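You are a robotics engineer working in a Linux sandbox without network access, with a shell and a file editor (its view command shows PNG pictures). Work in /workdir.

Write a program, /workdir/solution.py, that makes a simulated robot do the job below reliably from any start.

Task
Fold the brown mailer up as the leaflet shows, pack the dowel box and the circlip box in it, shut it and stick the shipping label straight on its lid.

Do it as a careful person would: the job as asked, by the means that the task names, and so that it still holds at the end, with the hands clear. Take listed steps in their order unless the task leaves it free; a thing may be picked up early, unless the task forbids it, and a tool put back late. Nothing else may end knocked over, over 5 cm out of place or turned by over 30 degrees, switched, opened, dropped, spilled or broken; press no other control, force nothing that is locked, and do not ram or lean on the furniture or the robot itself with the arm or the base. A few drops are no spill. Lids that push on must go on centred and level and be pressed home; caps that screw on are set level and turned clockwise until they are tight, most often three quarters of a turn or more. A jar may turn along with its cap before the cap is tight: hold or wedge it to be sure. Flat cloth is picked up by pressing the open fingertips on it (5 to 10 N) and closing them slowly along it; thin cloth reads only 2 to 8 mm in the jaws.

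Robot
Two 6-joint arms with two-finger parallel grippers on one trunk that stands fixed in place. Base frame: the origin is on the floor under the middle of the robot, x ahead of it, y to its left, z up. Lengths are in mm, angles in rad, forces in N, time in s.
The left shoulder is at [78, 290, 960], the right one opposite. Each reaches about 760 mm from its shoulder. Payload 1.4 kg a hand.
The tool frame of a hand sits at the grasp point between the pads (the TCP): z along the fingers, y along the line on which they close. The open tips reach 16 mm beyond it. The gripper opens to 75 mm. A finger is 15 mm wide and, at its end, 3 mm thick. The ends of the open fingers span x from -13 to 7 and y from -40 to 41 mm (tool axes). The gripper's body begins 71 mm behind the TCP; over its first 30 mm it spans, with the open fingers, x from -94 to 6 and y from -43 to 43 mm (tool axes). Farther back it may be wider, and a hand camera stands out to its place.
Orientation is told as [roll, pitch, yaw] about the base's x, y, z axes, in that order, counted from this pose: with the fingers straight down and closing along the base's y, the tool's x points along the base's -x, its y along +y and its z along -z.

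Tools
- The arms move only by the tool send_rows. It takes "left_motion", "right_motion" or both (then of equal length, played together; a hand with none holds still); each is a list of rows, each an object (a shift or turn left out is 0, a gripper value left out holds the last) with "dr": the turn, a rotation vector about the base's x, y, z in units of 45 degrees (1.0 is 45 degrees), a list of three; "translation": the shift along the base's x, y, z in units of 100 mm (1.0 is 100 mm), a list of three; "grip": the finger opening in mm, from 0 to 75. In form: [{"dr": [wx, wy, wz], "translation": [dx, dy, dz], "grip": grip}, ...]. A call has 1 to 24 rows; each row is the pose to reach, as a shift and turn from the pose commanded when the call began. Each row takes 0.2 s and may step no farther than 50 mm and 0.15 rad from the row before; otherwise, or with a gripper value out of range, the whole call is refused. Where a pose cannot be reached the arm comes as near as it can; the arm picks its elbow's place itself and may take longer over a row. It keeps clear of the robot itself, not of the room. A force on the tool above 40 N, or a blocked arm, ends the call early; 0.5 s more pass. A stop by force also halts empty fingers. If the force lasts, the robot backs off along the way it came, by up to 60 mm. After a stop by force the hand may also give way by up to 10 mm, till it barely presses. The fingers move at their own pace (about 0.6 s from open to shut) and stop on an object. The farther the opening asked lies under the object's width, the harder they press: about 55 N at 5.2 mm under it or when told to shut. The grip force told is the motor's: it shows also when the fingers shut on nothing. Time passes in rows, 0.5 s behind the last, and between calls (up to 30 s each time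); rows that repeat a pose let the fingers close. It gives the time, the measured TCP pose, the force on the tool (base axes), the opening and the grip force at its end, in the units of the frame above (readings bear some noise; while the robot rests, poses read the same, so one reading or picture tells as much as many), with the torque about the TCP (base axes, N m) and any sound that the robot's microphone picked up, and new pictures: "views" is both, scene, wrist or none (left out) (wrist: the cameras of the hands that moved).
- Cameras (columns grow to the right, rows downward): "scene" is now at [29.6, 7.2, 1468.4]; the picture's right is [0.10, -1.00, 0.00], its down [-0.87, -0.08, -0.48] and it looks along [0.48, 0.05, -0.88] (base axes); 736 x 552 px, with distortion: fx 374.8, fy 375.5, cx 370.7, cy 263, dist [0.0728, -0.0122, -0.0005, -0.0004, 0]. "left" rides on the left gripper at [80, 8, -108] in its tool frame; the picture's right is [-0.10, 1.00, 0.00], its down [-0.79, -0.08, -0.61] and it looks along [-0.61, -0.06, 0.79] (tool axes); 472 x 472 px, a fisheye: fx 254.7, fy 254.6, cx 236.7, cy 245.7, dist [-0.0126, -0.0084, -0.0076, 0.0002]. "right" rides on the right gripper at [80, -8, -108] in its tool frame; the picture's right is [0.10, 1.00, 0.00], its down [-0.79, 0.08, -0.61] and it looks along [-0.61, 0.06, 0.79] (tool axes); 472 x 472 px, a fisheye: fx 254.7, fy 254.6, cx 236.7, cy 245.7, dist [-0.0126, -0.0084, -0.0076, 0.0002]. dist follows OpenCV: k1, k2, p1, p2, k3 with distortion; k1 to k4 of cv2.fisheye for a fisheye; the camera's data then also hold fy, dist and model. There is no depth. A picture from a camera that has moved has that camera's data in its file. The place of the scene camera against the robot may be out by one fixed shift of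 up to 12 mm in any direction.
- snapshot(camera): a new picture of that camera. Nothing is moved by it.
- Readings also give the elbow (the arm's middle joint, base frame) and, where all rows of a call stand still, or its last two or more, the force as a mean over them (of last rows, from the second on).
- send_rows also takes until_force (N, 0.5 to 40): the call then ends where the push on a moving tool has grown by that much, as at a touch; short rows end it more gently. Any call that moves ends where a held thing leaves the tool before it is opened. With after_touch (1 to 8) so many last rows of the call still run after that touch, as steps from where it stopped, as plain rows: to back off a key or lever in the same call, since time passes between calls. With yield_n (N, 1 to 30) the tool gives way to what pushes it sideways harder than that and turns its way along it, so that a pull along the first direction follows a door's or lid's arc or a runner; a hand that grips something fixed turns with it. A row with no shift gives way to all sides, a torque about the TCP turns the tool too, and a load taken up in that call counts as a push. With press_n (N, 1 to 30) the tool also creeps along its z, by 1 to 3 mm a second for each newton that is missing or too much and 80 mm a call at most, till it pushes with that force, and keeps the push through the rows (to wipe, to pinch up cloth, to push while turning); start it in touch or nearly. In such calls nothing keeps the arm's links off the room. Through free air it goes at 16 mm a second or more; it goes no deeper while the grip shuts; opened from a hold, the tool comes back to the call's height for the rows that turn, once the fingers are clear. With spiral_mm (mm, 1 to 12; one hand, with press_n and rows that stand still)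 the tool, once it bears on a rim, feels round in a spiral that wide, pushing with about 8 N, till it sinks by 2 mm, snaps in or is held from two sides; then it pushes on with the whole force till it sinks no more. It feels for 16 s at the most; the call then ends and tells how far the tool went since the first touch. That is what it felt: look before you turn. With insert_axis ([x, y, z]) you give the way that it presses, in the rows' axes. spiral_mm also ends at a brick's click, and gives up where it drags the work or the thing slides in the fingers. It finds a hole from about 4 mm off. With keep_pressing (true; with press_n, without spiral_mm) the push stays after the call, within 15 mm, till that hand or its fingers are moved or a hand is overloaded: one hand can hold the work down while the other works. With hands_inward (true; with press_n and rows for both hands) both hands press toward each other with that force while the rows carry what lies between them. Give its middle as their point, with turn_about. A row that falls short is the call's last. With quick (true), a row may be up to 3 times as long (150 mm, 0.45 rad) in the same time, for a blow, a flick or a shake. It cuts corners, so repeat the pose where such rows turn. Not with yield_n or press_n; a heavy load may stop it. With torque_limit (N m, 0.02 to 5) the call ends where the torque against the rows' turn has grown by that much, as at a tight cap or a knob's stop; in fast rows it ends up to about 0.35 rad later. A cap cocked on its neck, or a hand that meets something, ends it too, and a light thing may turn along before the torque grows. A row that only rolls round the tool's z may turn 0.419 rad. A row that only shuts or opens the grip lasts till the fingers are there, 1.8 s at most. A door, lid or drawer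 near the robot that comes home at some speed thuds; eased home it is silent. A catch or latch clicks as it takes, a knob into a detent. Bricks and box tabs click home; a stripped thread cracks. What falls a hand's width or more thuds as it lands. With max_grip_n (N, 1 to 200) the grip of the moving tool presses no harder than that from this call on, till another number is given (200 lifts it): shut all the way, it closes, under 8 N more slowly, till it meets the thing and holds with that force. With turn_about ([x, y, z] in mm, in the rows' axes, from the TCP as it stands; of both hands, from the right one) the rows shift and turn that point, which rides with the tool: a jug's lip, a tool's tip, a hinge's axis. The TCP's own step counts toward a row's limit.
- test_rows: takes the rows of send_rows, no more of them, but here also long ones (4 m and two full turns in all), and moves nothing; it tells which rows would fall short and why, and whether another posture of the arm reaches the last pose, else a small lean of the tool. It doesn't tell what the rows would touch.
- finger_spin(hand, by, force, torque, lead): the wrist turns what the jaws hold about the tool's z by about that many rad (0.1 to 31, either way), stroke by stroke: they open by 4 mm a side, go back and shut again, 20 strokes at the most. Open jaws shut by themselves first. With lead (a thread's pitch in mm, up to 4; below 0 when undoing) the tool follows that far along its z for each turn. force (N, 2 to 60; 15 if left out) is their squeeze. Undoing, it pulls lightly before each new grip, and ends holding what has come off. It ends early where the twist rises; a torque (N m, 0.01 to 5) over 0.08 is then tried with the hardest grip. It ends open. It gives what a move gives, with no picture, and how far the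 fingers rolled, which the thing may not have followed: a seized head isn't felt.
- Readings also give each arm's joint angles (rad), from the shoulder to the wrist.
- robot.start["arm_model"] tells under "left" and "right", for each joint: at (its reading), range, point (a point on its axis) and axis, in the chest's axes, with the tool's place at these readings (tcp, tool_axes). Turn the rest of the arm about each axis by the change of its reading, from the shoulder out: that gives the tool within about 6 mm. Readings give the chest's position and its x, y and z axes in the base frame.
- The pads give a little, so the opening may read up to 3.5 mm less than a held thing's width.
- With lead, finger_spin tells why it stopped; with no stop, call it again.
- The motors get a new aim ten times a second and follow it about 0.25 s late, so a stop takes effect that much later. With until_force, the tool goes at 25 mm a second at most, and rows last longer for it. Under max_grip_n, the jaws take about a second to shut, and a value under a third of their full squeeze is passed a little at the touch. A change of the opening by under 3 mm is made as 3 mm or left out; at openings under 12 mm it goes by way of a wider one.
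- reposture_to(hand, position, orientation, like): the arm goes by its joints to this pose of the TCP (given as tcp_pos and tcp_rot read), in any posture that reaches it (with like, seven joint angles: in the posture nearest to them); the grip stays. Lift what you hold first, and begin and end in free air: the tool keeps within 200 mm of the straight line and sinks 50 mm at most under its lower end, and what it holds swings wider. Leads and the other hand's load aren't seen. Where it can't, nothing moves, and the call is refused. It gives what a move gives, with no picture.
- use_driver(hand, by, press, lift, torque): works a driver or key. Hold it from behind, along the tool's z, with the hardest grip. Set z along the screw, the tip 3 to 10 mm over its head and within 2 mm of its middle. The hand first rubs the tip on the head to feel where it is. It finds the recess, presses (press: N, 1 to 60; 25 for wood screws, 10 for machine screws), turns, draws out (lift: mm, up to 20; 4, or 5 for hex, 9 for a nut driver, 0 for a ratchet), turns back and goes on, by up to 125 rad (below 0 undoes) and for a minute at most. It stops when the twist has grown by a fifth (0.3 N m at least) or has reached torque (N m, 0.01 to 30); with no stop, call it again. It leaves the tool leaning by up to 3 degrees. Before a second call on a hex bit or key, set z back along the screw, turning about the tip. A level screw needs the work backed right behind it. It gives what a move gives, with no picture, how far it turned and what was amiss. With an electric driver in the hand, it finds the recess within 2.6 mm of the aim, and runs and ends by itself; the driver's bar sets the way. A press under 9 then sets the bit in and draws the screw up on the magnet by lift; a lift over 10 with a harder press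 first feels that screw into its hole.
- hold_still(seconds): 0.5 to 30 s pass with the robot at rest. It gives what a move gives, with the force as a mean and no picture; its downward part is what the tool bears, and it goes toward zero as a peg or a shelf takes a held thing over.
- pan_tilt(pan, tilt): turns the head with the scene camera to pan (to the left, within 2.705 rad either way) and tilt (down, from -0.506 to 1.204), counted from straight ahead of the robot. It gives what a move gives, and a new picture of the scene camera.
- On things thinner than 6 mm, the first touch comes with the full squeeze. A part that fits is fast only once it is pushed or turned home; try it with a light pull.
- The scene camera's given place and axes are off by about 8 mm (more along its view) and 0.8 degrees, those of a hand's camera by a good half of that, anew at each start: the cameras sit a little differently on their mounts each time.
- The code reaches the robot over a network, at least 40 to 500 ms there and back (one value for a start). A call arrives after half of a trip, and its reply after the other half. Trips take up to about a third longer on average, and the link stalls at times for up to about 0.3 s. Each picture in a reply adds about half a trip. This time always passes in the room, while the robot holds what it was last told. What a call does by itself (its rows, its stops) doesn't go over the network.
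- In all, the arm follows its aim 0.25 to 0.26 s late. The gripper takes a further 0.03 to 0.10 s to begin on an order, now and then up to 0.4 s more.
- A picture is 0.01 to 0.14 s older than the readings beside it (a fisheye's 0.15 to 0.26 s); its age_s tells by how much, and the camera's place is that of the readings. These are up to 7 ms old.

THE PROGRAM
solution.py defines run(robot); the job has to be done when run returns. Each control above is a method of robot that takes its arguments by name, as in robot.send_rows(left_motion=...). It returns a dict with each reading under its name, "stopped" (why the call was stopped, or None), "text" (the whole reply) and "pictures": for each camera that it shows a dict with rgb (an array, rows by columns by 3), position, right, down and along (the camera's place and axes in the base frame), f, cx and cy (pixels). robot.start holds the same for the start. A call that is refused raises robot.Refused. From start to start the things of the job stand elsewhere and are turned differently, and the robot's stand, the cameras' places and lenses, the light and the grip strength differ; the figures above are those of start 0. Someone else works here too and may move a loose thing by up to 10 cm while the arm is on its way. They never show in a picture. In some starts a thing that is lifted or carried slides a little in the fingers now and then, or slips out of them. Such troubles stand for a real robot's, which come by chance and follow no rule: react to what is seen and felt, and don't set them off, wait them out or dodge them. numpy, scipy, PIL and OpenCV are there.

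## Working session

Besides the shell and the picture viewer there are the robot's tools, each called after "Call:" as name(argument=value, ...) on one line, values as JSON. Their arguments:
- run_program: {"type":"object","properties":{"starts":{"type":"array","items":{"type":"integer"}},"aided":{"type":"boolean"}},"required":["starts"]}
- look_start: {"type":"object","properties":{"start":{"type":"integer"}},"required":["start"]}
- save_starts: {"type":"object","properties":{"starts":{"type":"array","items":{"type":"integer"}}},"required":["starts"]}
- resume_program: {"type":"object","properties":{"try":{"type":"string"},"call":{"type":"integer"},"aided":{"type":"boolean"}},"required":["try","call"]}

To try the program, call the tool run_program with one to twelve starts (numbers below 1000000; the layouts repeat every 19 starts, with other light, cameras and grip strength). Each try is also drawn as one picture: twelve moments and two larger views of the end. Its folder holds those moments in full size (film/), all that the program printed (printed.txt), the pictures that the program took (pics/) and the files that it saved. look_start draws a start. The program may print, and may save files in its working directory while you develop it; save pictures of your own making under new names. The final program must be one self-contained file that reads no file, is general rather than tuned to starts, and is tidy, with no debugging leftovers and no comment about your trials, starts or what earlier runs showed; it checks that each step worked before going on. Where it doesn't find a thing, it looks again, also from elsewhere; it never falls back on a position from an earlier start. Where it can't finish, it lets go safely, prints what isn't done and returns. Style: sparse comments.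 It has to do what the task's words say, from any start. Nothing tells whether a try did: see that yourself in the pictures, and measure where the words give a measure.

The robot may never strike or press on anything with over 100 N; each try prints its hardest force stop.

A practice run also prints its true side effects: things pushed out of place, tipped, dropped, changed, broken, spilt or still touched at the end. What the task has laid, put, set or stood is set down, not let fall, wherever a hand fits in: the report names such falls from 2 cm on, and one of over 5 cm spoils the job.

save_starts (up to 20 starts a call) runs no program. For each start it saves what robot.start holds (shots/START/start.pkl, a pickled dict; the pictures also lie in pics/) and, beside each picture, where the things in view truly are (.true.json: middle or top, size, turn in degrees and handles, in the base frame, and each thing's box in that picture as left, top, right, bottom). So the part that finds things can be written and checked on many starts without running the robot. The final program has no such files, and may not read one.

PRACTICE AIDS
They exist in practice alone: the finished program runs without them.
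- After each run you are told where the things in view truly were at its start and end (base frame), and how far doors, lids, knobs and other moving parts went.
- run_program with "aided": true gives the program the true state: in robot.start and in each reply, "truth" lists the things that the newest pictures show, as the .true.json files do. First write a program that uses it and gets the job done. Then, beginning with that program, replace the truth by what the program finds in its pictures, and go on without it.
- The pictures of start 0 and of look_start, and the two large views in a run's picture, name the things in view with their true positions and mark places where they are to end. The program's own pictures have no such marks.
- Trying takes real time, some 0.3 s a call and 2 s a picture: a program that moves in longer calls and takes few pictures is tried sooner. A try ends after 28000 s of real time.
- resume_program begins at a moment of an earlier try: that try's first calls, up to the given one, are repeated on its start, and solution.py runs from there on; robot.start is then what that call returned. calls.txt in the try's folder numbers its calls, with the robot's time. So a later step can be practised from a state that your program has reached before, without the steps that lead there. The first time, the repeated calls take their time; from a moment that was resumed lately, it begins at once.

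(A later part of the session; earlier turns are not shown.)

```bash
cd /workdir; cat src/f_motion.py src/h_plan.py
```

```text
# ---------------------------------------------------------------- motion

TIP = vec(7, 0, 16)        # the corner of the shut fingertips on the camera's side
TCP = vec(0, 0, 0)


class Way:
    """Puts the tool's point `at` on `point`, with that opening, exerting that force there and that couple.

    The hand gets there in rows of at most `pace` mm.
    """

    def __init__(self, point, turn, at=TIP, grip=None, force=(0, 0, 0), pace=30, couple=(0, 0, 0)):
        self.point, self.force, self.grip, self.pace = vec(*point), vec(*force), grip, pace
        self.pose = frame(turn, point) @ shift(*-vec(*at))
        self.moment = np.cross(self.point - self.pose[:3, 3], self.force) + couple

    def but(self, by=(0, 0, 0), **changes):
        at = apply(inverse(self.pose), self.point)
        values = {'grip': self.grip, 'force': self.force, 'pace': self.pace, **changes}
        return Way(self.point + by, self.pose[:3, :3], at, **values)

    def placed(self, T, side=RIGHT):
        """This way in the room, mirrored for the left hand."""
        way, mirror = copy(self), T @ np.diag([side, 1, 1, 1])
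        way.pose = mirror @ self.pose @ np.diag([1, side, 1, 1])
        way.point = apply(mirror, self.point)
        way.force, way.moment = mirror[:3, :3] @ self.force, side * mirror[:3, :3] @ self.moment
        return way

    def against(self, other, share):
        """Also bears a share of the other hand's force, of which the table takes the downward part."""
        way, load = copy(self), share * np.maximum(other.force, (-np.inf, -np.inf, 0))
        way.force = self.force - load
        way.moment = self.moment - np.cross(other.point - self.pose[:3, 3], load)
        return way


def pushing(ways, force):
    """The ways with that force added along their course."""
    course = np.gradient([way.point for way in ways], axis=0)
    return [way.but(force=way.force + force * d / max(np.linalg.norm(d), 0.5)) for way, d in zip(ways, course)]


def passage(arm, start, end, height):
    """Ways from a pose to a way: up to a height, across with the wrist turning as its joints allow, down."""
    a, b = (shift(0, 0, max(height - apply(T, TIP)[2], 0)) @ T for T in (start, end.pose))
    qa, qb = arm.solve(a), arm.solve(b)
    ways = [Way(apply(a, TIP) * (1 - t) + apply(b, TIP) * t, arm.forward(qa * (1 - t) + qb * t)[:3, :3], pace=45)
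            for t in np.linspace(0, 1, int(abs(qb - qa).max() / 0.4) + 2)]
    for way in ways[1:]:
        way.grip = end.grip
    return ways + [end]


def rows_needed(poses, pace, turn=0.138):
    steps = [difference(a, b) for a, b in zip(poses, poses[1:])]
    return int(max(max(np.linalg.norm(d[:3]) / pace, np.linalg.norm(d[3:]) / turn) for d in steps)) + 1


def opening(before, after, t):
    return after if before is None or after is None else before + (after - before) * t


class Body:
    """Moves the hands along ways, while a hand that holds the work keeps pressing on it."""

    def __init__(self, robot):
        self.robot, self.reply = robot, robot.start
        self.arms = {side: Arm(side) for side in SIDES}
        self.aims = {side: arm.read_pose(self.reply) for side, arm in self.arms.items()}
        self.holds = {}
        self.adrift = set()
        self.clicks = 0

    def call(self, control, **arguments):
        self.reply = {**self.reply, 'pictures': {}, **getattr(self.robot, control)(**arguments)}
        self.clicks += self.reply['text'].count('click')
        return self.reply

    def reading(self, side, name):
        return np.array(self.reply[f'{self.arms[side].name}_{name}'], float)

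    def gap(self, side):
        return float(self.reading(side, 'finger_gap'))

    def pose(self, side):
        return self.arms[side].true_pose(self.arms[side].joints(self.reply))

    def lag(self, side, way):
        """How far the way's point on the tool is from its place."""
        return apply(self.pose(side) @ inverse(way.pose), way.point) - way.point

    def move(self, paths, wait=0, share=0.7):
        """Plays paths of equal length (side -> ways), then stands still for so many rows."""
        leader = next(iter(paths.values()))
        for side, hold in self.holds.items():
            paths = {side: [hold.against(way, share) for way in leader], **paths}
        goals = [{side: (self.arms[side].command(way.pose, way.force, way.moment), way.grip, way.pace)
                  for side, way in zip(paths, ways)} for ways in zip(*paths.values())]
        goals += goals[-1:] * wait
        slips = 0
        while goals:
            rows, ends = self.rows_to(goals)
            done = self.send(rows[:24])
            stop = self.reply['stopped']
            if stop and 'left the tool' in self.reply['text'] and slips < 5:
                slips += 1
            elif stop:
                raise Unfinished(f'a hand was stopped: {stop}')
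            elif done < min(len(rows), 24):
                done = min(end for end in ends if end >= done)
            goals = goals[sum(end <= done for end in ends):]

    def rows_to(self, goals):
        """Rows (side -> pose, grip) through the goals, and how many of them lead to each goal."""
        rows, ends, before = [], [], {side: (self.aims[side], None, 0) for side in goals[0]}
        for goal in goals:
            count = max(rows_needed([before[side][0], T], pace) for side, (T, _, pace) in goal.items())
            for count in range(count, 3 * count + 1):
                poses = {side: [before[side][0], *(self.arms[side].within(blend(before[side][0], T, t))
                                                   for t in np.arange(1, count + 1) / count)]
                         for side, (T, _, _) in goal.items()}
                if max(rows_needed(path, 48, 0.146) for path in poses.values()) == 1:
                    break
            for i in range(1, count + 1):
                rows.append({side: (poses[side][i], opening(before[side][1], grip, i / count))
                             for side, (_, grip, _) in goal.items()})
            ends.append(len(rows))
            before = goal
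        return rows, ends

    def send(self, rows):
        """Gives the number of rows that were played."""
        motions = {}
        for side in rows[0]:
            motion = motions[self.arms[side].name + '_motion'] = []
            for T, grip in (row[side] for row in rows):
                d = difference(self.aims[side], T)
                motion.append({'translation': (d[:3] / 100).tolist(), 'dr': (d[3:] / (np.pi / 4)).tolist(),
                               **({} if grip is None else {'grip': float(np.clip(grip, 0, 75))})})
        reply = self.call('send_rows', **motions)
        stopped = re.search(r'stopped in row (\d+)', reply['text'])
        short = dict(re.findall(r'(left|right) hand out of reach\D*(\d+)', reply['text']))
        done = int(stopped.group(1)) - 1 if stopped else min(map(int, short.values()), default=len(rows))
        for side, arm in self.arms.items():
            if arm.name in short:
                self.adrift.add(side)
            if reply['stopped'] or arm.name in short:
                self.aims[side] = arm.read_pose(reply)
            elif side in rows[0]:
                self.aims[side] = rows[done - 1][side][0]
        return done

    def travel(self, ends, height=TABLE + 110):
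        """Takes free hands to their ways (side -> way) through the air."""
        paths = {side: passage(self.arms[side], self.pose(side), end, height) for side, end in ends.items()}
        count = max(map(len, paths.values()))
        self.move({side: path[:-1] + path[-2:-1] * (count - len(path)) + path[-1:] for side, path in paths.items()})
        for side in self.adrift & set(ends):
            self.adrift.remove(side)
            T = self.aims[side] = self.arms[side].read_pose(self.reply)
            self.call('reposture_to', hand=self.arms[side].name, position=T[:3, 3].tolist(),
                      orientation=Rotation.from_matrix(T[:3, :3] @ DOWN).as_euler('xyz').tolist())

    def press(self, side, way):
        """Lands on the way's point and presses down with its force; gives the way that does so."""
        part = way.but(force=0.55 * way.force, pace=12)
        self.move({side: [way.but(-2 * UP, force=TCP, pace=5), part]}, wait=1)
        arm = self.arms[side]
        softness = (arm.jacobian(arm.joints(self.reply))[2] ** 2 / STIFFNESS).sum() / 1000
        excess = self.reading(side, 'force')[2] + part.force[2]
        way = way.but(UP * np.clip(excess * softness, -8, 8), pace=15)
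        self.move({side: [way]}, wait=1)
        return way

    def dwell(self, seconds):
        self.call('hold_still', seconds=seconds)


# ---------------------------------------------------------------- planning

FLOOR_CORNERS = cuboid((-88, 88), (-54, 54), [0])
STANDING = {'front': 86, 'back': 80, 'lid': -30}
STANDING_SIZES = ((0, (180, 112, 66)), (85, (260, 60, 160)), (115, (150, 50, 205)))
DRAG_SPOTS = [vec(x * side, y, CARD) for side in SIDES
              for x, y in ((0, -80), (0, 170), (0, 225), (125, 10), (165, 0), (95, -82), (95, 85), (65, 170))]


def for_hand(side, *paths):
    return [(side, way) for path in paths for way in path]


class Stage:
    """What a stretch of the work asks of the mailer's place: ways, room for the card, table under some points."""

    def __init__(self, ways, folds=(), supported=FLOOR_CORNERS, usual=(380, 0, -90)):
        self.ways, self.supported, self.usual = ways, supported, vec(*usual)
        self.card = apply(inverse(planar((0, 0, 0))), np.vstack(Mailer((0, 0, 0), folds).outlines(1))[::3])

    def placed(self, place):
        T = planar(place)
        return [(side, way.placed(T, side)) for side, way in self.ways]


def side_folds(side, outer=90, top=88, inner=91):
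    return {('outer', side): outer, ('top', side): top, ('inner', side): inner}


def ear_folds(angle, sides=SIDES):
    return {(ear, side): angle for ear in EARS for side in sides}


def front_stage(first):
    ways = (for_hand(first, FRONT_HOOK.ways, TIP_FLOOR[::3], PINCH_FRONT[:1], LOWER_FLOOR[::3], FRONT_OVER[-1:])
            + for_hand(-first, [PRESS_BACK, PRESS_FLOOR], CLEAR_OF_BACK))
    return Stage(ways, supported=[*FLOOR_CORNERS, (52 * first, -119, 0)], usual=(352, -52 * first, 22 * first - 90))


def back_stage(first):
    ways = for_hand(first, [by_front_wall(88)]) + for_hand(-first, REACH_LID, BACK_OVER[::2], BACK_BACK[-1:])
    return Stage(ways, {'front': 89, 'back': 42}, usual=(360, -40 * first, 15 * first - 90))


def ear_stage():
    paths = [path[1::2] for end in EARS.values() for path in ear_paths(end, 80)] + [[by_front_wall(88)]]
    return Stage(for_hand(RIGHT, *paths) + for_hand(LEFT, *paths), STANDING)


def side_stage(side, first):
    ways = for_hand(side, SIDE_HOOK.ways, CURL[::2], [PINCH_SIDE], RAISE_SIDE[::2], LEAVE_SIDE[-1:], BEHIND_SIDE,
                    ROLL_OVER[::3], [SEAT_SIDE[1], SEAT_SIDE[-1], by_front_wall(93)])
    ways += for_hand(-side, [*reach_for_lid(74, -30), LID_GRIP.way(-25)] if first else [by_front_wall(93)])
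    folds = {**STANDING, **ear_folds(85), **({} if first else side_folds(-side))}
    return Stage(ways, folds, [*FLOOR_CORNERS, (240 * side, 8, 0)])


def closing_stage(heading, slope):
    packing = [box_grasp(size).placed(planar(place, CARD)) for size, _, place in BOXES.values()]
    ways = for_hand(RIGHT, packing, WINGS[RIGHT][0], WINGS[RIGHT][1][2::3], REACH_TUCK, SWEEP_TUCK[::3],
                    STEER_DOWN[::4], [PRESS_LID, dab(0, 25)])
    ways += for_hand(LEFT, reach_for_lid(90, -27), WINGS[LEFT][0], WINGS[LEFT][1][2::3], LEAVE_HALF[::2], REACH_BACK,
                     [BACKSTOP], [laying(angle, heading, slope).placed(np.eye(4), LEFT) for angle in (5, 43)])
    return Stage(ways, {**STANDING, **ear_folds(90), **side_folds(RIGHT), **side_folds(LEFT)}, usual=(388, 10, -96))


class Room:
    """What stands on the table, and the choice of places and ways that keep clear of it."""

    def __init__(self, arms, table, leaflet, label):
        self.arms, (self.front, self.right), self.leaflet = arms, table, leaflet
        self.feeder = Block((*apply(label.frame, (0, 31, 0))[:2], label.place[2]), (120, 144, FEEDER_TOP), np.eye(4))

    def solids(self, ways):
        """For each hand: its joints at its ways, and points on the hand and forearm."""
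        for side, arm in self.arms.items():
            poses = np.array([way.pose for other, way in ways if other == side])
            if len(poses):
                q = arm.joints_for(poses)
                yield q, np.concatenate(arm.solids(q + arm.error[3:9], 50)[:-1], 1)

    def strain(self, ways, blocks=None):
        """Shortfalls of joint room and of clearance; one is slight."""
        parts = []
        for q, points in self.solids(ways):
            parts += [(11 - joint_room(q)) / 4, (50 - np.degrees(q[:, 2])) / 9,
                      (35 - CHEST_PLATE.distance(points).min(1)) / 7]
            parts += [(28 - block.distance(points).min(1)) / 8
                      for block in ([self.leaflet, self.feeder] if blocks is None else blocks)]
        return np.maximum(np.concatenate(parts), 0)

    def inside(self, points):
        return np.minimum(points[..., 0] - self.front, points[..., 1] - self.right)

    def misfit(self, place, stage):
        card = apply(planar(place), stage.card)
        clear = [block.distance(card).min() for block in (self.leaflet, self.feeder)]
        clear.append(self.inside(apply(planar(place), stage.supported)).min())
        return np.r_[self.strain(stage.placed(place)), np.maximum(22 - vec(*clear), 0) / 4,
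                     (place - stage.usual) / (60, 60, 10)]

    def cost(self, place, stage):
        return float((self.misfit(place, stage) ** 2).sum())

    def suits(self, place, goal, stage):
        off = abs(wrapped(goal - place))
        return (off < (7, 7, 2.5)).all() or (off < (25, 25, 7)).all() and (
            self.cost(place, stage) < self.cost(goal, stage) + 3)

    def best_place(self, stage):
        return least_squares(self.misfit, stage.usual, x_scale=(10, 10, 2), args=(stage,), max_nfev=25).x

    def label_grasp(self, label):
        """Heading and slope of the hand that takes the label, the slope to lay it with, and the stage for that."""
        options = []
        for heading in range(-40, 51, 10):
            def taking(slope):
                ways = [way.placed(label.frame) for way in taking_label(heading, slope)]
                return (self.strain(for_hand(LEFT, ways), [self.leaflet]) ** 2).sum() + ((slope - 26) / 5) ** 2

            take = min(range(18, 41, 2), key=taking)
            for lay in (30, 38):
                stage = closing_stage(heading, lay)
                cost = taking(take) + self.cost(self.best_place(stage), stage) + (heading / 30) ** 2 + lay / 16
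                options.append((cost, heading, take, lay, stage))
        return min(options, key=lambda option: option[0])[1:]

    def swept(self, stages, places):
        """Points low over the table that the mailer or a hand will pass."""
        points = []
        for stage, place in zip(stages, places):
            points += [apply(planar(place), stage.card)]
            points += [solid.reshape(-1, 3) for _, solid in self.solids(stage.placed(place))]
        points = np.vstack(points)
        return points[points[:, 2] < TABLE + 45]

    def grasp_cost(self, box, others):
        way = box_grasp(box.size).placed(box.frame)
        strain = self.strain(for_hand(RIGHT, [way, way.but(100 * UP)]), [self.leaflet, self.feeder, *others])
        return float((strain ** 2).sum())

    def turned_for_grasp(self, box, others=()):
        return min((box, box.changed(by=(0, 0, 180))), key=lambda turned: self.grasp_cost(turned, others))

    def pull(self, box):
        """Shut fingers, leaning toward the shoulder, get behind a far box and draw it nearer."""
        toward = box.frame[:3, 3] - self.arms[RIGHT].base
        heading = np.degrees(np.arctan2(toward[1], toward[0]))
        T = planar((*box.place[:2], heading - 90))
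        depth = apply(inverse(T), box.outlines()[0])[:, 1].max()
        way = Way((0, depth + 16, 5), hand(90, 0, -38), (-3, 0, 15), 0, pace=10)
        nearer = np.hypot(*toward[:2]) - 490
        return [way.but(by).placed(T) for by in (35 * UP, TCP, (0, -16 - nearer, 0), (0, -nearer, 35))]

    def parking(self, box, others, swept):
        """A near place for a box out of the way."""
        tree, options = cKDTree(swept[:, :2]), []
        for x, y, yaw in product(range(200, 700, 20), range(-500, -80, 20), (90, 135, 180, 225)):
            spot = box.changed(by=vec(x, y, yaw) - box.place)
            rim = spot.outlines()[0][::4]
            clear = min(tree.query(rim[:, :2])[0].min() - 10, self.inside(rim).min() + 15,
                        *(block.distance(rim).min() for block in (self.leaflet, *others)))
            options.append((max(35 - clear, 0) + np.linalg.norm((spot.place - box.place)[:2]) / 60, spot))
        options.sort(key=lambda option: option[0])
        return min(options[:80], key=lambda option: option[0] + self.grasp_cost(option[1], others))[1]

    def drag_stroke(self, place, goal):
        """Ways for both hands that press on the blank and slide it toward the goal; they slip by a third."""
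        def stroke(side, spot, end):
            middle = apply(planar(place), (0, 60, 0))
            angle, move = wrapped(end - place)[2], apply(planar(end), (0, 60, 0)) - middle
            points = [middle + move * t + rz(angle * t) @ (apply(planar(place), spot) - middle)
                      for t in np.linspace(0, 1.45, 5)]
            turn = rz(-90) @ hand(50 * side, -20)
            return pushing([Way(point, turn, grip=0, force=-6 * UP, pace=14) for point in points], 3)

        far = max(np.linalg.norm(apply(planar(goal), spot) - apply(planar(place), spot)) for spot in DRAG_SPOTS[3::8])
        end = between(place, goal, 1 / np.ceil(far / 65))
        options = []
        for spots in permutations(DRAG_SPOTS[:8] + DRAG_SPOTS[11:], 2):
            paths = {side: stroke(side, spot, end) for side, spot in zip(SIDES, spots)}
            apart = min((b.point - a.point)[1] for a, b in zip(*paths.values()))
            if apart > 150:
                ways = [(side, way) for side in SIDES for way in paths[side][::4]]
                edge = min(self.inside(way.point) for _, way in ways)
                middle = np.linalg.norm(np.mean(spots, 0)[:2] - (0, 50))
                cost = ((self.strain(ways) ** 2).sum() + max(20 - edge, 0) + (max(220 - apart, 0) / 40) ** 2
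                        + (middle / 40) ** 2 + (max(abs(spot[0]) for spot in spots) > 150))
                options.append((cost, paths))
        return min(options, key=lambda option: option[0])[1], end


def between(place, goal, t):
    """A place on the way to the goal, turning about the middle of the blank."""
    yaw = place[2] + wrapped(goal[2] - place[2]) * t
    middle = apply(planar(place), (0, 60, 0)) * (1 - t) + apply(planar(goal), (0, 60, 0)) * t
    return vec(*(middle - rz(yaw) @ (0, 60, 0))[:2], yaw)
```

```bash
cd /workdir; cat src/g_paths.py
```

```text
# ---------------------------------------------------------------- paths in the mailer's frame

FRONT_CREASE, BACK_CREASE, SIDE_CREASE = vec(0, -54, 1.5), vec(0, 54, 1.5), vec(88, 0, 1.5)
LID_CREASE = vec(0, 54, 62.5)
OUT = vec(1, 0, 0)
HEIGHT = 63.0


def forth(angle):
    return vec(0, -cosd(angle), sind(angle))


def back(angle):
    return vec(0, cosd(angle), sind(angle))


def aside(angle):
    return vec(cosd(angle), 0, sind(angle))


def hand(yaw, pitch, roll=0):
    """At no turn the fingers point down and close along X, with the camera toward the front."""
    return rz(90 + yaw) @ ry(pitch) @ rx(roll) @ DOWN


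def banked(bank, pitch=-20):
    return ry(bank) @ hand(0, pitch)


def pad(opening, finger=1):
    return TIP + (0, finger * opening / 2, 0)


FACING = planar((0, 0, -90))
PARKED = Way((440, 230, 260), hand(0, 0), TCP, 75, pace=45)
LOOKS = [Way(point, hand(*turn), TCP, 75, pace=45) for point, turn in (
    ((117, 281, 114), (-7, -1, 5)), ((190, 313, 130), (54, -39, 33)), ((156, 413, 148), (92, -5, 12)),
    ((195, 375, 127), (123, -38, -33)), ((149, 345, 143), (87, -5, -35)))]
REST = Way((195, -10, 140), hand(65, -28), pace=45)


class Hook:
    """Lifts the edge of a flat flap by the friction of one pad, then works that pad under it."""

    def __init__(self, crease, direction, reach, yaw, finger, opening, lift, push):
        self.edge = lambda angle: crease + direction(angle) * reach
        corner, out = vec(-13, finger * opening / 2, 13), direction(0)

        def turn(t, twist=0):
            return hand(yaw - finger * (7 - 5 * t - twist), 16 - 34 * t, -finger * (12 + 4 * t))

        start = Way(self.edge(0), turn(0), corner, opening, pace=20)
        self.above = start.but(7 * out + 12 * UP)
        self.land = [start.but(7 * out - UP, pace=5), start.but(7 * out, force=-6.8 * UP, pace=7)]
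        self.pick = [start.but(force=-out * push * part - UP * down)
                     for part, down in ((0.5, 8), (1, 8), (1, 6.8), (1, 3.2))]
        self.pick += [start.but(self.edge(lift * t) - self.edge(0),
                                force=direction(lift * t + 90) * t - direction(lift * t) * push)
                      for t in (0.1, 0.35, 0.65, 1)]
        turns = [turn(t) for t in (0.2, 0.4, 0.6, 0.8, 1)] + [turn(1, 6), turn(1, 11)]
        self.walk = [Way(self.edge(lift), R, corner, opening, self.pick[-1].force, 20) for R in turns]
        self.out = out
        self.ways = [self.above, self.land[-1], self.pick[-1], self.walk[-1]]


# Front and back wall. The floor is tipped up by its front edge, the front wall is
# pinched and the floor let down again, which breaks the front crease.

FRONT_HOOK = Hook(vec(52, 54, 0), forth, 168.5, 90, 1, 30, 6.5, 7)
PRESS_BACK = Way((15, 92, 3), hand(88, -33, 18), grip=0, force=-18 * UP)
CLEAR_OF_BACK = [Way((170, 110, 130), hand(80, -25)), Way((230, 40, 150), hand(70, -25))]
PRESS_FLOOR = Way((62, 32, 3), hand(85, -33, 12), grip=0, force=-20 * UP)


def by_front_wall(angle):
    return Way(FRONT_CREASE + 52 * OUT + 40.5 * forth(angle), hand(90, -38, angle - 90), pace=25)


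def leave_front(angle):
    way = by_front_wall(angle)
    return [way, way.but(grip=12), way.but(grip=28), way.but(45 * UP)]


def tipping(angle):
    t = np.clip((angle - 28) / 42, 0, 1)
    force = 2 * forth(angle + 90) - forth(angle) * np.interp(angle, (10, 25, 50, 80), (6, 4, 3, 0))
    return Way(FRONT_HOOK.edge(angle) - UP * np.clip((angle - 30) * 0.3, 0, 13),
               hand(99 - 9 * t, -18 - 14 * t, 12 * t - 16), (7, 15, 7), force=force, pace=20)


def pinching(point, turn, openings=(30, 15, 3)):
    """Shuts or opens the jaws with the outer pad standing still."""
    return [Way(point, turn, pad(gap), 0 if gap == 3 else gap) for gap in openings]


TIP_FLOOR = [tipping(angle) for angle in (10, 14, 18, 22, 28, 36, 44, 52, 60, 70, 80, 92)]
PINCH_FRONT = pinching(FRONT_HOOK.edge(92) - 22 * UP, hand(90, -32))
LOWER_FLOOR = [Way(BACK_CREASE + 52 * OUT + 108 * forth(angle) + 41 * UP, hand(90, -32), pace=12,
                   force=-UP * np.interp(angle, (0, 30, 70, 90), (3, 3, 5, 2)))
               for angle in (80, 70, 60, 50, 40, 30, 20, 10, 3, 0)]


def front_push(angle, force, pace):
    return Way(FRONT_CREASE + 52 * OUT + 42 * forth(angle) - 2 * forth(angle + 90),
               hand(90, -30, -np.clip((angle - 90) / 2, 0, 15)), pad(30), force=force, pace=pace)


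FRONT_OVER = (pinching((52, -55.5, 44), hand(90, -30), (3, 16, 30))
              + [front_push(a, forth(a + 90) * f, 15) for a, f in ((90, 3), (105, 4.5), (120, 5.5), (135, 6.5))]
              + [front_push(145, (0, 4.5, -9), 8), front_push(152, (0, 4.5, -15), 8), front_push(157, (0, 5, -22), 8)])
FRONT_BACK = [front_push(a, forth(a + 90) * f, 25) for a, f in ((135, 4), (115, 2), (95, 0))]
REGRIP_FRONT = pinching((52, -57, 42), hand(90, -38, -2))


def by_wing(wall, lid, away=0, grip=None, force=(0, 0, 0), pace=12):
    """Pinches the lid beside its wing; both angles count from the table."""
    point = BACK_CREASE + 76 * OUT + 61 * back(wall) + 86 * back(lid)
    point = point + away * (86 * OUT + 5 * back(lid))
    return Way(point, rx(max(lid, 60) - 90) @ hand(90, -50), TCP, grip, force, pace)


REACH_LID = [by_wing(42, 42, 1, 70, pace=40), by_wing(42, 42, 0, 70, pace=40)]
PINCH_LID = [by_wing(52, 52, grip=45), by_wing(60, 60, grip=20), by_wing(60, 60, grip=0)]
BACK_OVER = [by_wing(wall, lid, force=(0, y, z)) for wall, lid, y, z in (
    (70, 70, -3, -3), (85, 85, -2.5, -5), (97, 97, -1.5, -7),
    (110, 98, -3.5, -13), (125, 96, -1, -16), (138, 94, 1, -16), (149, 92, 2, -20))]
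BACK_BACK = ([by_wing(wall, lid, force=-f * UP) for wall, lid, f in ((140, 90, 10), (120, 80, 6), (100, 68, 3))]
             + [by_wing(88, 60, force=-2 * UP)] * 2 + [by_wing(88, 60, grip=20), by_wing(88, 60, grip=60),
                                                       by_wing(88, 60, 1, 60, pace=25)])


def ear_paths(end, wall):
    """Shut fingertips push the front (-1) or back (1) ear in: approach, push, return."""
    leaning = shift(*BACK_CREASE) @ frame(rx(min(wall - 80, 0))) @ shift(*-BACK_CREASE)

    def way(x, y, z, twist, pitch, lean, angle=0, force=0, pace=14):
        return Way((x, -end * y, z), hand(90 - end * twist, pitch, -end * lean), (-3, 0, 15), 0,
                   force * vec(-sind(angle), -end * cosd(angle), 0), pace)

    if end < 0:
        near = [(178, -40, 70, 0, -30, 10), (168, -88, 26, 0, -30, 6), (142, -104, 20, 0, -30, 0),
                (114, -100, 18, 0, -30, 0)]
        push = [(116, -78, 17, 0, -30, 0, -20, 0.5), (123, -55, 16, 0, -30, 0, 20, 1), (122, -35, 14, 0, -30, 0, 50, 1)]
    else:
        near = [(155, -60, 95, 0, -33, 25), (140, -78, 58, 0, -33, 25), (128, -86, 32, 0, -33, 25)]
        push = [(126, -68, 32, 0, -33, 20, 5, 1), (123, -53, 25, 0, -35, 5, 25, 1), (120, -36, 15, 0, -33, -3, 50, 1)]
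    push += [(112, -22, 13, -10, -30, 0, 75, 1), (92, -19, 12, -20, -33, 12, 100, 1),
             (76, -19, 12, -25, -33, 22, 120, 1), (64, -25, 12, -25, -33, 22, 135, 1.5),
             (57, -30, 12, -25, -33, 22, 145, 1.5), (54, -35, 12, -25, -33, 22, 155, 1.5)]
    leave = [(60, -22, 14, -25, -33, 22), (76, -13, 45, -20, -33, 18), (100, -5, 85, -10, -33, 12)]
    return [[way(*w, pace=pace).placed(leaning) for w in path] for path, pace in ((near, 30), (push, 14), (leave, 25))]


EARS = {'back ear': 1, 'front ear': -1}

# Side walls. The inner wall is hooked, pinched and pulled up, then rolled over the ears by one
# finger, squeezed against the outer wall and slid down till its tabs click.

SIDE_HOOK = Hook(vec(88, 8, 0), aside, 127.5, 0, -1, 36, 8.5, 6)
CURL = [Way((x, -10, z), banked(bank), pad(36, -1), force=(-f, 0, f / 5), pace=10)
        for x, z, bank, f in ((209, 13, 22, 5), (205, 17, 30, 4), (198, 22, 35, 3), (188, 27, 35, 3), (178, 30, 35, 3))]


def by_inner_wall(outer, inner, grip=None, force=0, depth=22, pace=12):
    point = SIDE_CREASE + (0, -10, 0) + 61.5 * aside(outer) + 6.5 * aside((outer + inner) / 2) + depth * aside(inner)
    return Way(point, banked(90 - inner), TIP, grip, force * aside(outer + 90), pace)


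def rolling(x, z, bank, opening, force=(0, 0, 0), y=-10, pitch=-20, pace=14):
    return Way((x, y, z), banked(bank, pitch), pad(opening), opening, force, pace)


def astride(z, grip, pace=12):
    return Way((84, 22, z), banked(-4, -48), TIP, grip, pace=pace)


def levering(z, push, down, grip=None):
    """Astride the doubled wall and banked inward, so that one fingertip pushes the inner wall's foot out."""
    gap, lever = 12 + push / 9, 62 - z
    return Way((80.5 + gap / 2, 22, z), banked(np.degrees((9.4 - gap) / lever), -48), TIP, grip, -down * UP, 6,
               (0, -push * lever, 0))


PINCH_SIDE = by_inner_wall(8, 55, 0, depth=30, pace=6)
RAISE_SIDE = [by_inner_wall(a, b, force=3.5) for a, b in ((25, 58), (37, 64), (50, 72), (65, 80), (80, 88), (92, 96))]
LEAVE_SIDE = [by_inner_wall(75, 85), by_inner_wall(58, 72), by_inner_wall(58, 72, 10), by_inner_wall(58, 72, 30),
              by_inner_wall(58, 72, 30, depth=80, pace=20)]
BEHIND_SIDE = [rolling(185, 128, 25, 62, pace=25), rolling(182, 80, 25, 62, pace=25)]
ROLL_OVER = [rolling(x, z, bank, opening, force * aside(angle), pace=pace) for x, z, bank, opening, angle, force, pace in (
    (155, 85, 35, 70, 160, 0.5, 14), (125, 93, 43, 75, 175, 1, 14), (95, 95, 46, 75, 195, 1.5, 14),
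    (69, 92, 43, 75, 220, 2.5, 12), (52, 83, 32, 68, 245, 3, 8), (42, 66, 13, 55, 265, 3, 8))]
ROLL_DOWN = [rolling(x, z, bank, opening, y=y, pitch=pitch, pace=7) for x, z, bank, opening, y, pitch in (
    (40, 52, 6, 51, -5, -24), (46, 40, 0, 47, 2, -30), (56, 33, -5, 39, 10, -38), (66, 26, -5, 29, 20, -46))]
SWING_SIDE = [astride(28, 20, 6), levering(29, 6, 0, 12.5), *[levering(29, 18, -1)] * 3]
SQUEEZE_SIDE = [astride(16, 20), *[astride(16, 0)] * 4, *[levering(16, 10, 0)] * 2, levering(16, 10, 0, 12.5)]
SEAT_SIDE = [levering(14, 6, 2), *[levering(14, 15, -1)] * 4, *[levering(13, 6, 1)] * 2, levering(7, 4, 6),
             *[levering(7, 4, 14)] * 3]
OFF_SIDE = [astride(14, None), astride(16, 26), astride(30, 26), Way((85, 0, 95), banked(0, -35), grip=26, pace=20)]


# The lid. Its lean counts from upright, toward the front. A flipped hand has its camera on top.

def on_lid(lean, x, along, inside=0):
    return LID_CREASE + rx(lean) @ (x, -inside, along)


def lid_hand(lean, slant, flip=1):
    return rx(lean) @ hand(90 * flip, -slant * flip)


class LidGrip:
    """A pinch on the lid that presses the mailer down through the back wall."""

    def __init__(self, x, along, slant, flip=1, inside=0):
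        self.x, self.along, self.slant, self.flip, self.inside = x, along, slant, flip, inside

    def way(self, lean, out=0, along=0, inside=0, grip=None, turned=None, pace=25):
        point = on_lid(lean, self.x + out, self.along + along, self.inside + inside)
        return Way(point, lid_hand(lean if turned is None else turned, self.slant, self.flip), grip=grip, pace=pace)

    def hold(self, lean, force):
        pose, foot = self.way(lean).pose, on_lid(lean, 0.6 * self.x, 0)
        return Way(foot, pose[:3, :3], apply(inverse(pose), foot), force=(0, -2, -force), pace=8)

    def leave(self, lean):
        return [self.way(lean, pace=10), self.way(lean, inside=6, grip=20), self.way(lean, inside=14, grip=60),
                self.way(lean, 165 - self.x, 40, 10, 60)]


LID_GRIP = LidGrip(62, 58, 55)
WING_GRIPS = {RIGHT: LidGrip(51, 56, 55, 1, 1.5), LEFT: LidGrip(51, 66, 50, -1, 1.5)}


def reach_for_lid(wall, lid):
    """Ways beside the lid and onto it, for those folds."""
    lean, behind = wall + lid - 90, 61 * (back(wall) - UP)
    return [LID_GRIP.way(lean + 5, out, along, grip=68, turned=max(lean + 20, -25)).but(behind)
            for out, along in ((103, 30), (0, 0))]


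def wing_paths(grip):
    """The front finger gets behind a wing and sweeps it round onto the lid."""
    def way(x, inside, opening, angle=0, force=0, pace=10):
        return Way(on_lid(0, x, grip.along, inside), lid_hand(0, grip.slant, grip.flip), pad(opening, grip.flip),
                   opening, force * vec(-sind(angle), -cosd(angle), 0), pace)

    near = [way(173, 10, 60, pace=30), way(158, -25, 60, pace=30), way(116, -22, 60, pace=30)]
    sweep = [(116, -2, 60, 0, 1), (114, 12, 60, 20, 3), (106, 26, 60, 45, 3.5), (92, 35, 60, 70, 3.5),
             (76, 37, 54, 95, 3), (62, 33, 40, 100, 2.5), (54, 26, 28, 90, 1.5), (51, 16, 18)]
    return near, [way(*w) for w in sweep]


def tucking(along, inside, opening, angle=0, force=0, x=15, pace=10):
    return Way(on_lid(0, x, 104.5 + along, inside), lid_hand(0, 42), pad(opening), opening,
               force * vec(0, -cosd(angle), -sind(angle)), pace)


def steering(lean, turned, reach, slant, force):
    """The open jaws span the crease between lid and tuck flap and keep it folded."""
    flap = lean - 58
    span = reach * cosd(turned - flap) / cosd(lean - turned)
    opening = reach * sind(turned - flap) + span * sind(lean - turned) + 4
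    push = rx(lean) @ (0, -1, 0) * np.interp(lean, (0, 60), (2, 3.5)) * force / 5 + back(flap) * force
    return Way(on_lid(lean, 15, 104.5 - span, -1.5), lid_hand(turned, slant), pad(opening, -1), opening, push, 7)


def on_top(lean, turned, opening, force=0, along=80, pace=6):
    return Way(on_lid(lean, 7.5, along, -1.5), lid_hand(turned, 30), pad(opening, -1), opening, -force * UP, pace)


WINGS = {side: wing_paths(grip) for side, grip in WING_GRIPS.items()}
REACH_TUCK = [tucking(25, -15, 68, x=130, pace=30), tucking(30, -20, 68, x=70, pace=30), tucking(36, -18, 68, pace=30)]
SWEEP_TUCK = [tucking(*w) for w in (
    (40, -4, 68, 0, 1), (41, 6, 68, 5, 7), (39, 15, 68, 20, 8.5), (30, 25, 68, 45, 7.5), (14, 33, 68, 75, 7.5),
    (-2, 36, 68, 92, 7.5), (-17, 35, 68, 95, 7.5), (-20, 33, 50, 95, 7), (-22, 31, 35, 95, 6))]
HALF_SHUT = (10.5, 21, 31.5, 42)
STEER_HALF = [steering(a, 0.3 * a, 36 - 0.06 * a, 42 - 0.15 * a, 5 - 0.05 * a) for a in HALF_SHUT]
LEAVE_HALF = [WING_GRIPS[LEFT].way(42, *w, pace=20) for w in (
    (0, 0, 0), (0, 0, 1.5, 12), (19, 4, 4.5, 20), (74, 19, -1.5, 24), (114, 19, -31.5, 24))]
BACKSTOP = Way((0, 59, 42), lid_hand(-12, 42), grip=0, pace=7)
REACH_BACK = [BACKSTOP.but((120, 26, 48)), BACKSTOP.but((30, 26, 15), pace=30), BACKSTOP.but((0, 20, 0), pace=30)]
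STEER_DOWN = [steering(*w, 5) for w in ((44, 14, 33, 35), (52, 21, 32, 33), (58, 26, 30, 32), (65, 32, 29, 30),
                                        (73, 38, 27, 30))]
TUCK_IN = [on_top(76, 30, 44, 3), on_top(82, 18, 50, 4)]
OFF_LID = [on_top(75, 18, 50, pace=25), on_top(55, 10, 50, pace=25)]
PRESS_LID = Way(on_lid(90, 7.5, 85, -1.5), lid_hand(0, 30), grip=0, force=-12 * UP)

# The boxes and the label.

BOXES = {'dowel box': ((85, 50, 17), 'green', (27, 6, -90)), 'circlip box': ((75, 45, 18), 'blue', (-33, 6, -90))}
BESIDE = vec(190, -15, 100)
LABEL_SIZE, FEEDER_TOP, LABEL_SPOT = (60, 80, 0), 815.0, vec(20, 0, HEIGHT)


def box_grasp(size, pitch=-22):
    """Across a box, in its frame; the camera is toward its X."""
    return Way((7, 0, size[2] - 11), rz(180) @ ry(pitch) @ DOWN, pace=8)


def label_hand(point, heading, slope, grip=None, pace=6):
    """One finger above and one below the label, pointing along it and down by the slope."""
    turn = rz(heading) @ rx(-slope) @ np.array([(-1, 0, 0), (0, 0, 1), (0, 1, 0)], float)
    return Way(point, turn, (-3, 0, 14.5), grip, pace=pace)


def taking_label(heading, slope):
    return [label_hand((0, y, z), heading, slope, grip, pace) for y, z, grip, pace in (
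        (-62, 25, 30, 30), (-55, 8, 30, 10), (-27, 0, 30, 10), (-27, 0, 0, 6),
        (-33, 12, 0, 6), (-55, 25, 0, 6), (-80, 60, 0, 10))]


def laying(angle, heading, slope, grasp=(0, -25, 0)):
    """The label's far end stays on the lid while the held end comes down from that angle."""
    forward = rz(heading) @ (0, 1, 0)
    return label_hand(LABEL_SPOT + grasp + 70 * (forward * (1 - cosd(angle)) + UP * sind(angle)), heading, slope)


def dab(x, y, force=8):
    return Way(LABEL_SPOT + (x, y, 0), hand(90, -30), grip=0, force=-force * UP)
```

```bash
cd /workdir; sed -n 1,330p src/i_job.py
```

```text
# ---------------------------------------------------------------- the job

ONE_LAYER, TWO_LAYERS = (1.0, 3.9), (3.3, 8.0)
HEAD_TILT = 1.08


def expect(condition, trouble):
    if not condition:
        raise Unfinished(trouble)


class Job:
    """The steps of the job. `first` is the hand that begins the folding."""

    def __init__(self, robot):
        self.body = Body(robot)
        self.sight = Sight(list(self.body.arms.values()))
        self.mailer = self.room = self.label = self.first = self.label_grasp = None
        self.boxes, self.pinches, self.exits = {}, {}, {}

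    # ---- moving in the mailer's frame

    def placed(self, side, ways):
        return [way.placed(self.mailer.frame, side) for way in ways]

    def move(self, side, ways, wait=0):
        self.body.move({side: self.placed(side, ways)}, wait)

    def travel(self, side, way, height=110):
        self.body.travel({side: way.placed(self.mailer.frame, side)}, TABLE + height)

    def lag(self, side, way):
        return self.body.lag(side, *self.placed(side, [way])) @ self.mailer.frame[:3, :3] * (side, 1, 1)

    def rest(self, side):
        self.travel(side, REST)

    def pinch(self, side, ways, layers=ONE_LAYER):
        self.move(side, ways, wait=3)
        return layers[0] < self.body.gap(side) < layers[1]

    def press(self, side, way, height=100):
        self.travel(side, way.but(12 * UP, force=TCP), height)
        self.body.holds[side] = self.body.press(side, way.placed(self.mailer.frame, side))
        self.exits[side] = [way.but(force=TCP, pace=20), way.but(28 * UP, force=TCP, pace=20)]

    def hold(self, side, way, leave):
        """The hand, which has pinched the card, takes over the holding."""
        self.pinches[side], self.exits[side] = way, leave
        self.renew_hold(side)

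    def renew_hold(self, side):
        self.body.holds[side], = self.placed(side, [self.pinches[side]])
        self.body.move({side: [self.body.holds[side]]}, wait=1)

    def release(self, side):
        if self.body.holds.pop(side, None):
            self.move(side, self.exits.pop(side))

    def hold_front(self, side, angle):
        self.hold(side, by_front_wall(angle).but(force=-13 * UP, pace=8), leave_front(angle))

    def take_front(self, side, angle):
        for _ in range(3):
            way = by_front_wall(angle)
            self.travel(side, way.but(45 * UP, grip=34))
            self.move(side, [way])
            if self.pinch(side, [way.but(grip=0)]):
                self.hold_front(side, angle)
                return self.hand_over(side)
            self.move(side, [way.but(grip=34), way.but(45 * UP)])
            self.rest(side)
            self.look()
        raise Unfinished('the front wall could not be gripped')

    def take_lid(self, side, lean, force):
        for _ in range(3):
            far, near = reach_for_lid(self.mailer.folds['back'], self.mailer.folds['lid'])
            self.travel(side, far)
            self.move(side, [near])
            if self.pinch(side, [near.but(grip=30), near.but(grip=0)]):
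                way = LID_GRIP.hold(lean, force)
                if -side in self.body.holds:
                    self.move(side, [way.but(force=(0, -6, -4))], wait=2)
                for push in (0, 2, 4):
                    self.hold(side, way.but(force=way.force - (0, push, 0)), LID_GRIP.leave(lean))
                    if self.lag(side, way)[1] < 5:
                        break
                self.fold({'back': 91, 'lid': lean - 1})
                return self.hand_over(side)
            self.move(side, [near, far])
            self.look({'back': 10, 'lid': 15})
        raise Unfinished('the lid could not be gripped')

    def hand_over(self, side):
        if -side in self.body.holds:
            self.release(-side)
            self.rest(-side)
        self.look()

    def carry(self, stage, angle):
        """The hand on the front wall slides the mailer to a place that suits the stage."""
        side, = self.body.holds
        goal = self.room.best_place(stage)
        way = by_front_wall(angle).but(force=-1.5 * UP, pace=12)
        for _ in range(2):
            if self.room.suits(self.mailer.place, goal, stage):
                return
            self.rest(-side)
            places = np.linspace(self.mailer.place, self.mailer.place + wrapped(goal - self.mailer.place), 6)
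            path = pushing([way.placed(planar(place), side) for place in places], 1.5)
            self.body.move({side: path}, wait=1)
            self.body.holds[side] = path[-1].but(self.body.lag(side, path[-1]) * (-1, -1, 0))
            self.body.move({side: [self.body.holds[side]]}, wait=1)
            self.mailer = Mailer(goal, self.mailer.folds)
            self.look(reach=20)
            self.renew_hold(side)

    # ---- looking

    def view(self, side=None):
        arm = self.body.arms.get(side)
        return self.sight.view(self.body.call('snapshot', camera=arm.name if arm else 'scene'), arm)

    def fold(self, folds):
        self.mailer = self.mailer.changed(folds)

    def look(self, doubts=(), reach=10, choices=()):
        """Brings the mailer's place up to date, and the folds that are in doubt or may be any of the choices."""
        view = self.view()
        mailer = self.mailer.changed(choices[0] if choices else ())
        mailer, share = fit_shape([view], mailer, doubts, reach)
        if choices:
            mailer = max((mailer.changed(folds) for folds in choices), key=lambda shape: likeness(view, shape))
            mailer, share = fit_shape([view], mailer, {**dict.fromkeys(choices[0], 6), **dict(doubts)}, 6)
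        if share < 0.5:
            mailer, _ = search(view, mailer, range(-30, 31, 3), 130)
            mailer, share = fit_shape([view], mailer, doubts, reach)
        expect(share > 0.3, 'the mailer is not seen as it should be')
        self.mailer = mailer

    def park(self):
        self.body.travel({side: PARKED.placed(FACING, side) for side in SIDES}, TABLE + 200)

    def find(self, name, finder, view):
        """What the finder sees in the view, or else with the hands away and the head turned."""
        found = finder(view)
        if found is None:
            self.park()
            for pan in (0, -0.35, 0.35):
                self.body.call('pan_tilt', pan=pan, tilt=HEAD_TILT)
                found = finder(self.view())
                if found:
                    break
            self.body.call('pan_tilt', pan=0, tilt=HEAD_TILT)
        expect(found, f'the {name} was not found')
        return found

    def find_box(self, name, view):
        return self.find(name, lambda seen: find_box(seen, *BOXES[name][:2]), view)

    def find_label(self, view):
        start = self.label or Block((500, 0, 0), LABEL_SIZE, shift(0, 0, FEEDER_TOP), 'paper')
        return self.find('label', lambda seen: find_label(seen, start, 110 if self.label else 540), view)

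    def calibrate(self, looks, views=()):
        views = list(views)
        for way in looks:
            self.body.travel({side: way.placed(FACING, side) for side in SIDES}, TABLE + 100)
            self.body.dwell(0.5)
            views += [self.view(side) for side in SIDES]
        self.mailer = self.sight.learn(views, self.mailer)

    def survey(self):
        self.park()
        self.body.call('pan_tilt', pan=0, tilt=HEAD_TILT)
        view = self.view()
        self.mailer = self.find('mailer', find_blank, view)
        self.calibrate(LOOKS, [view])
        expect(min(map(self.sight.count, self.body.arms.values())) >= 2, 'the hands\' cameras did not see the mailer')
        self.label = self.find_label(view)
        self.room = Room(self.body.arms, find_table(view, self.mailer.place), self.find('leaflet', find_leaflet, view),
                         self.label)
        self.boxes = {name: self.find_box(name, view) for name in BOXES}
        self.label_grasp = self.room.label_grasp(self.label)

        def cost(side):
            stages = (front_stage(side), back_stage(side), side_stage(-side, True))
            turn = wrapped(stages[0].usual[2] - self.mailer.place[2])
            return sum(self.room.cost(self.room.best_place(stage), stage) for stage in stages) + abs(turn) / 45

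        self.first = min(SIDES, key=cost)

    # ---- the boxes

    def others(self, name):
        """What stands in the way of a hand at that box."""
        blocks = [box for other, box in self.boxes.items() if other != name]
        if self.mailer.folds['back'] > 45:
            blocks += [Block((0, y, 0), size, self.mailer.frame) for y, size in STANDING_SIZES]
        return blocks

    def pick_box(self, name):
        body, size = self.body, BOXES[name][0]
        grasp = box_grasp(size)
        for _ in range(6):
            box = self.boxes[name] = self.room.turned_for_grasp(self.boxes[name], self.others(name))
            if np.hypot(*(box.place[:2] - body.arms[RIGHT].base[:2])) > 520 and self.room.grasp_cost(box, ()) > 10:
                above, *ways = self.room.pull(box)
                body.travel({RIGHT: above})
                body.move({RIGHT: ways})
            else:
                body.travel({RIGHT: grasp.but((-12, 0, 75), grip=75, pace=30).placed(box.frame)})
                body.dwell(0.5)
                view = self.view(RIGHT)
                seen, value = search(view, box, range(-10, 11, 5), 20, 2)
                seen, share = fit_shape([view], seen, reach=6)
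                if value > 0.5 and share > 0.35:
                    way = grasp.but(grip=size[1] + 22).placed(seen.frame)
                    body.move({RIGHT: [way.but(22 * UP, pace=25), way]}, wait=1)
                    body.move({RIGHT: [way.but(-body.lag(RIGHT, way) * 0.7, grip=0)]}, wait=4)
                    if self.holds_box(name):
                        body.move({RIGHT: [way.but(40 * UP, grip=None, pace=15)]})
                        if self.holds_box(name):
                            return
                    body.move({RIGHT: [way.but(grip=75), way.but(60 * UP, pace=25)]})
            body.travel({RIGHT: PARKED.placed(FACING)})
            self.boxes[name] = self.find_box(name, self.view())
        raise Unfinished(f'the {name} could not be picked up')

    def holds_box(self, name):
        return abs(self.body.gap(RIGHT) + 1 - BOXES[name][0][1]) < 4

    def put_box(self, name, T, height, opening, via=None):
        """Sets the held box down in that frame; tells whether it was still in the hand."""
        body, size = self.body, BOXES[name][0]
        way = box_grasp(size).placed(T)
        above = way.but(height * UP, pace=25)
        body.travel({RIGHT: above if via is None else above.but(via - above.point)}, above.point[2])
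        body.move({RIGHT: [above]}, wait=1)
        if not self.holds_box(name):
            return False
        way = way.but(-body.lag(RIGHT, above) * (0.7, 0.7, 0))
        body.move({RIGHT: [way.but(12 * UP, pace=14), way.but(force=-2 * UP, pace=4)]}, wait=1)
        held = self.holds_box(name)
        body.move({RIGHT: [way.but(grip=size[1] + opening)]}, wait=2)
        body.move({RIGHT: [way.but(20 * UP), way.but(height * UP, pace=20)]})
        return held

    def clear_table(self):
        """Moves the boxes that lie where the mailer or a hand will pass."""
        room, first = self.room, self.first
        stages = [front_stage(first), back_stage(first), ear_stage(), side_stage(-first, True),
                  side_stage(first, False), self.label_grasp[-1]]
        places = [room.best_place(stage) for stage in stages]
        dragged = [between(self.mailer.place, places[0], t) for t in np.linspace(0.1, 1, 10)]
        swept = room.swept(stages + [Stage([])] * len(dragged), places + dragged)
        for name in sorted(BOXES, key=lambda name: self.boxes[name].place[0]):
            for _ in range(3):
                if self.boxes[name].distance(swept).min() > 22:
                    break
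                self.pick_box(name)
                spot = room.parking(self.boxes[name], self.others(name), swept)
                if self.put_box(name, spot.frame, 45, 20):
                    self.boxes[name] = spot
                    break
                self.park()
                self.boxes[name] = self.find_box(name, self.view())

    # ---- folding

    def drag_blank(self):
        stage = front_stage(self.first)
        goal = self.room.best_place(stage)
        aside = {side: Way((235, 330, 130), hand(50, -20), grip=0, pace=45).placed(FACING, side) for side in SIDES}
        self.body.travel(aside)
        self.look(reach=14)
        for _ in range(12):
            before = self.mailer.place
            if self.room.suits(before, goal, stage):
                break
            paths, end = self.room.drag_stroke(self.mailer.place, goal)
            self.body.travel({side: path[0].but(12 * UP, force=TCP, pace=30) for side, path in paths.items()},
                             TABLE + 50)
            self.body.move({side: [path[0].but(-2 * UP, force=TCP, pace=5), path[0].but(force=-6 * UP, pace=8), *path,
                                   path[-1].but(force=-UP), path[-1].but(25 * UP, force=TCP)]
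                            for side, path in paths.items()})
            self.body.travel(aside, TABLE + 60)
            self.mailer = Mailer(end)
            self.look(reach=20)
            near = (abs(wrapped(goal - self.mailer.place)) < (20, 20, 7)).all()
            if near and (abs(wrapped(self.mailer.place - before)) < (3, 3, 1)).all():
                break
        else:
            raise Unfinished('the mailer could not be brought within reach')
        self.calibrate(LOOKS[1:3], [self.view()])

    def hook(self, side, hook):
        """Tells whether the pad got under the flap's edge."""
        self.travel(side, hook.above, 95)
        self.move(side, hook.land)
        self.move(side, hook.pick)
        if self.lag(side, hook.pick[-1]) @ hook.out > -14:
            self.move(side, hook.walk)
            if self.lag(side, hook.walk[-1]) @ hook.out > -14:
                return True
        self.move(side, [hook.above.but(30 * UP)])
        return False

    def raise_front(self):
        side = self.first
        self.press(-side, PRESS_BACK)
        for _ in range(6):
            self.rest(side)
            self.look({'back': 3})
            if self.hook(side, FRONT_HOOK):
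                self.move(side, TIP_FLOOR, wait=1)
                if self.pinch(side, PINCH_FRONT):
                    break
        else:
            raise Unfinished('the front wall could not be lifted')
        self.release(-side)
        self.move(-side, CLEAR_OF_BACK)
        self.move(side, LOWER_FLOOR, wait=1)
        self.fold({'front': 89, 'back': 42})
        self.look({'back': 8})
        self.press(-side, PRESS_FLOOR, 120)
        self.move(side, FRONT_OVER, wait=2)
        self.body.dwell(6)
        self.move(side, FRONT_BACK)
```

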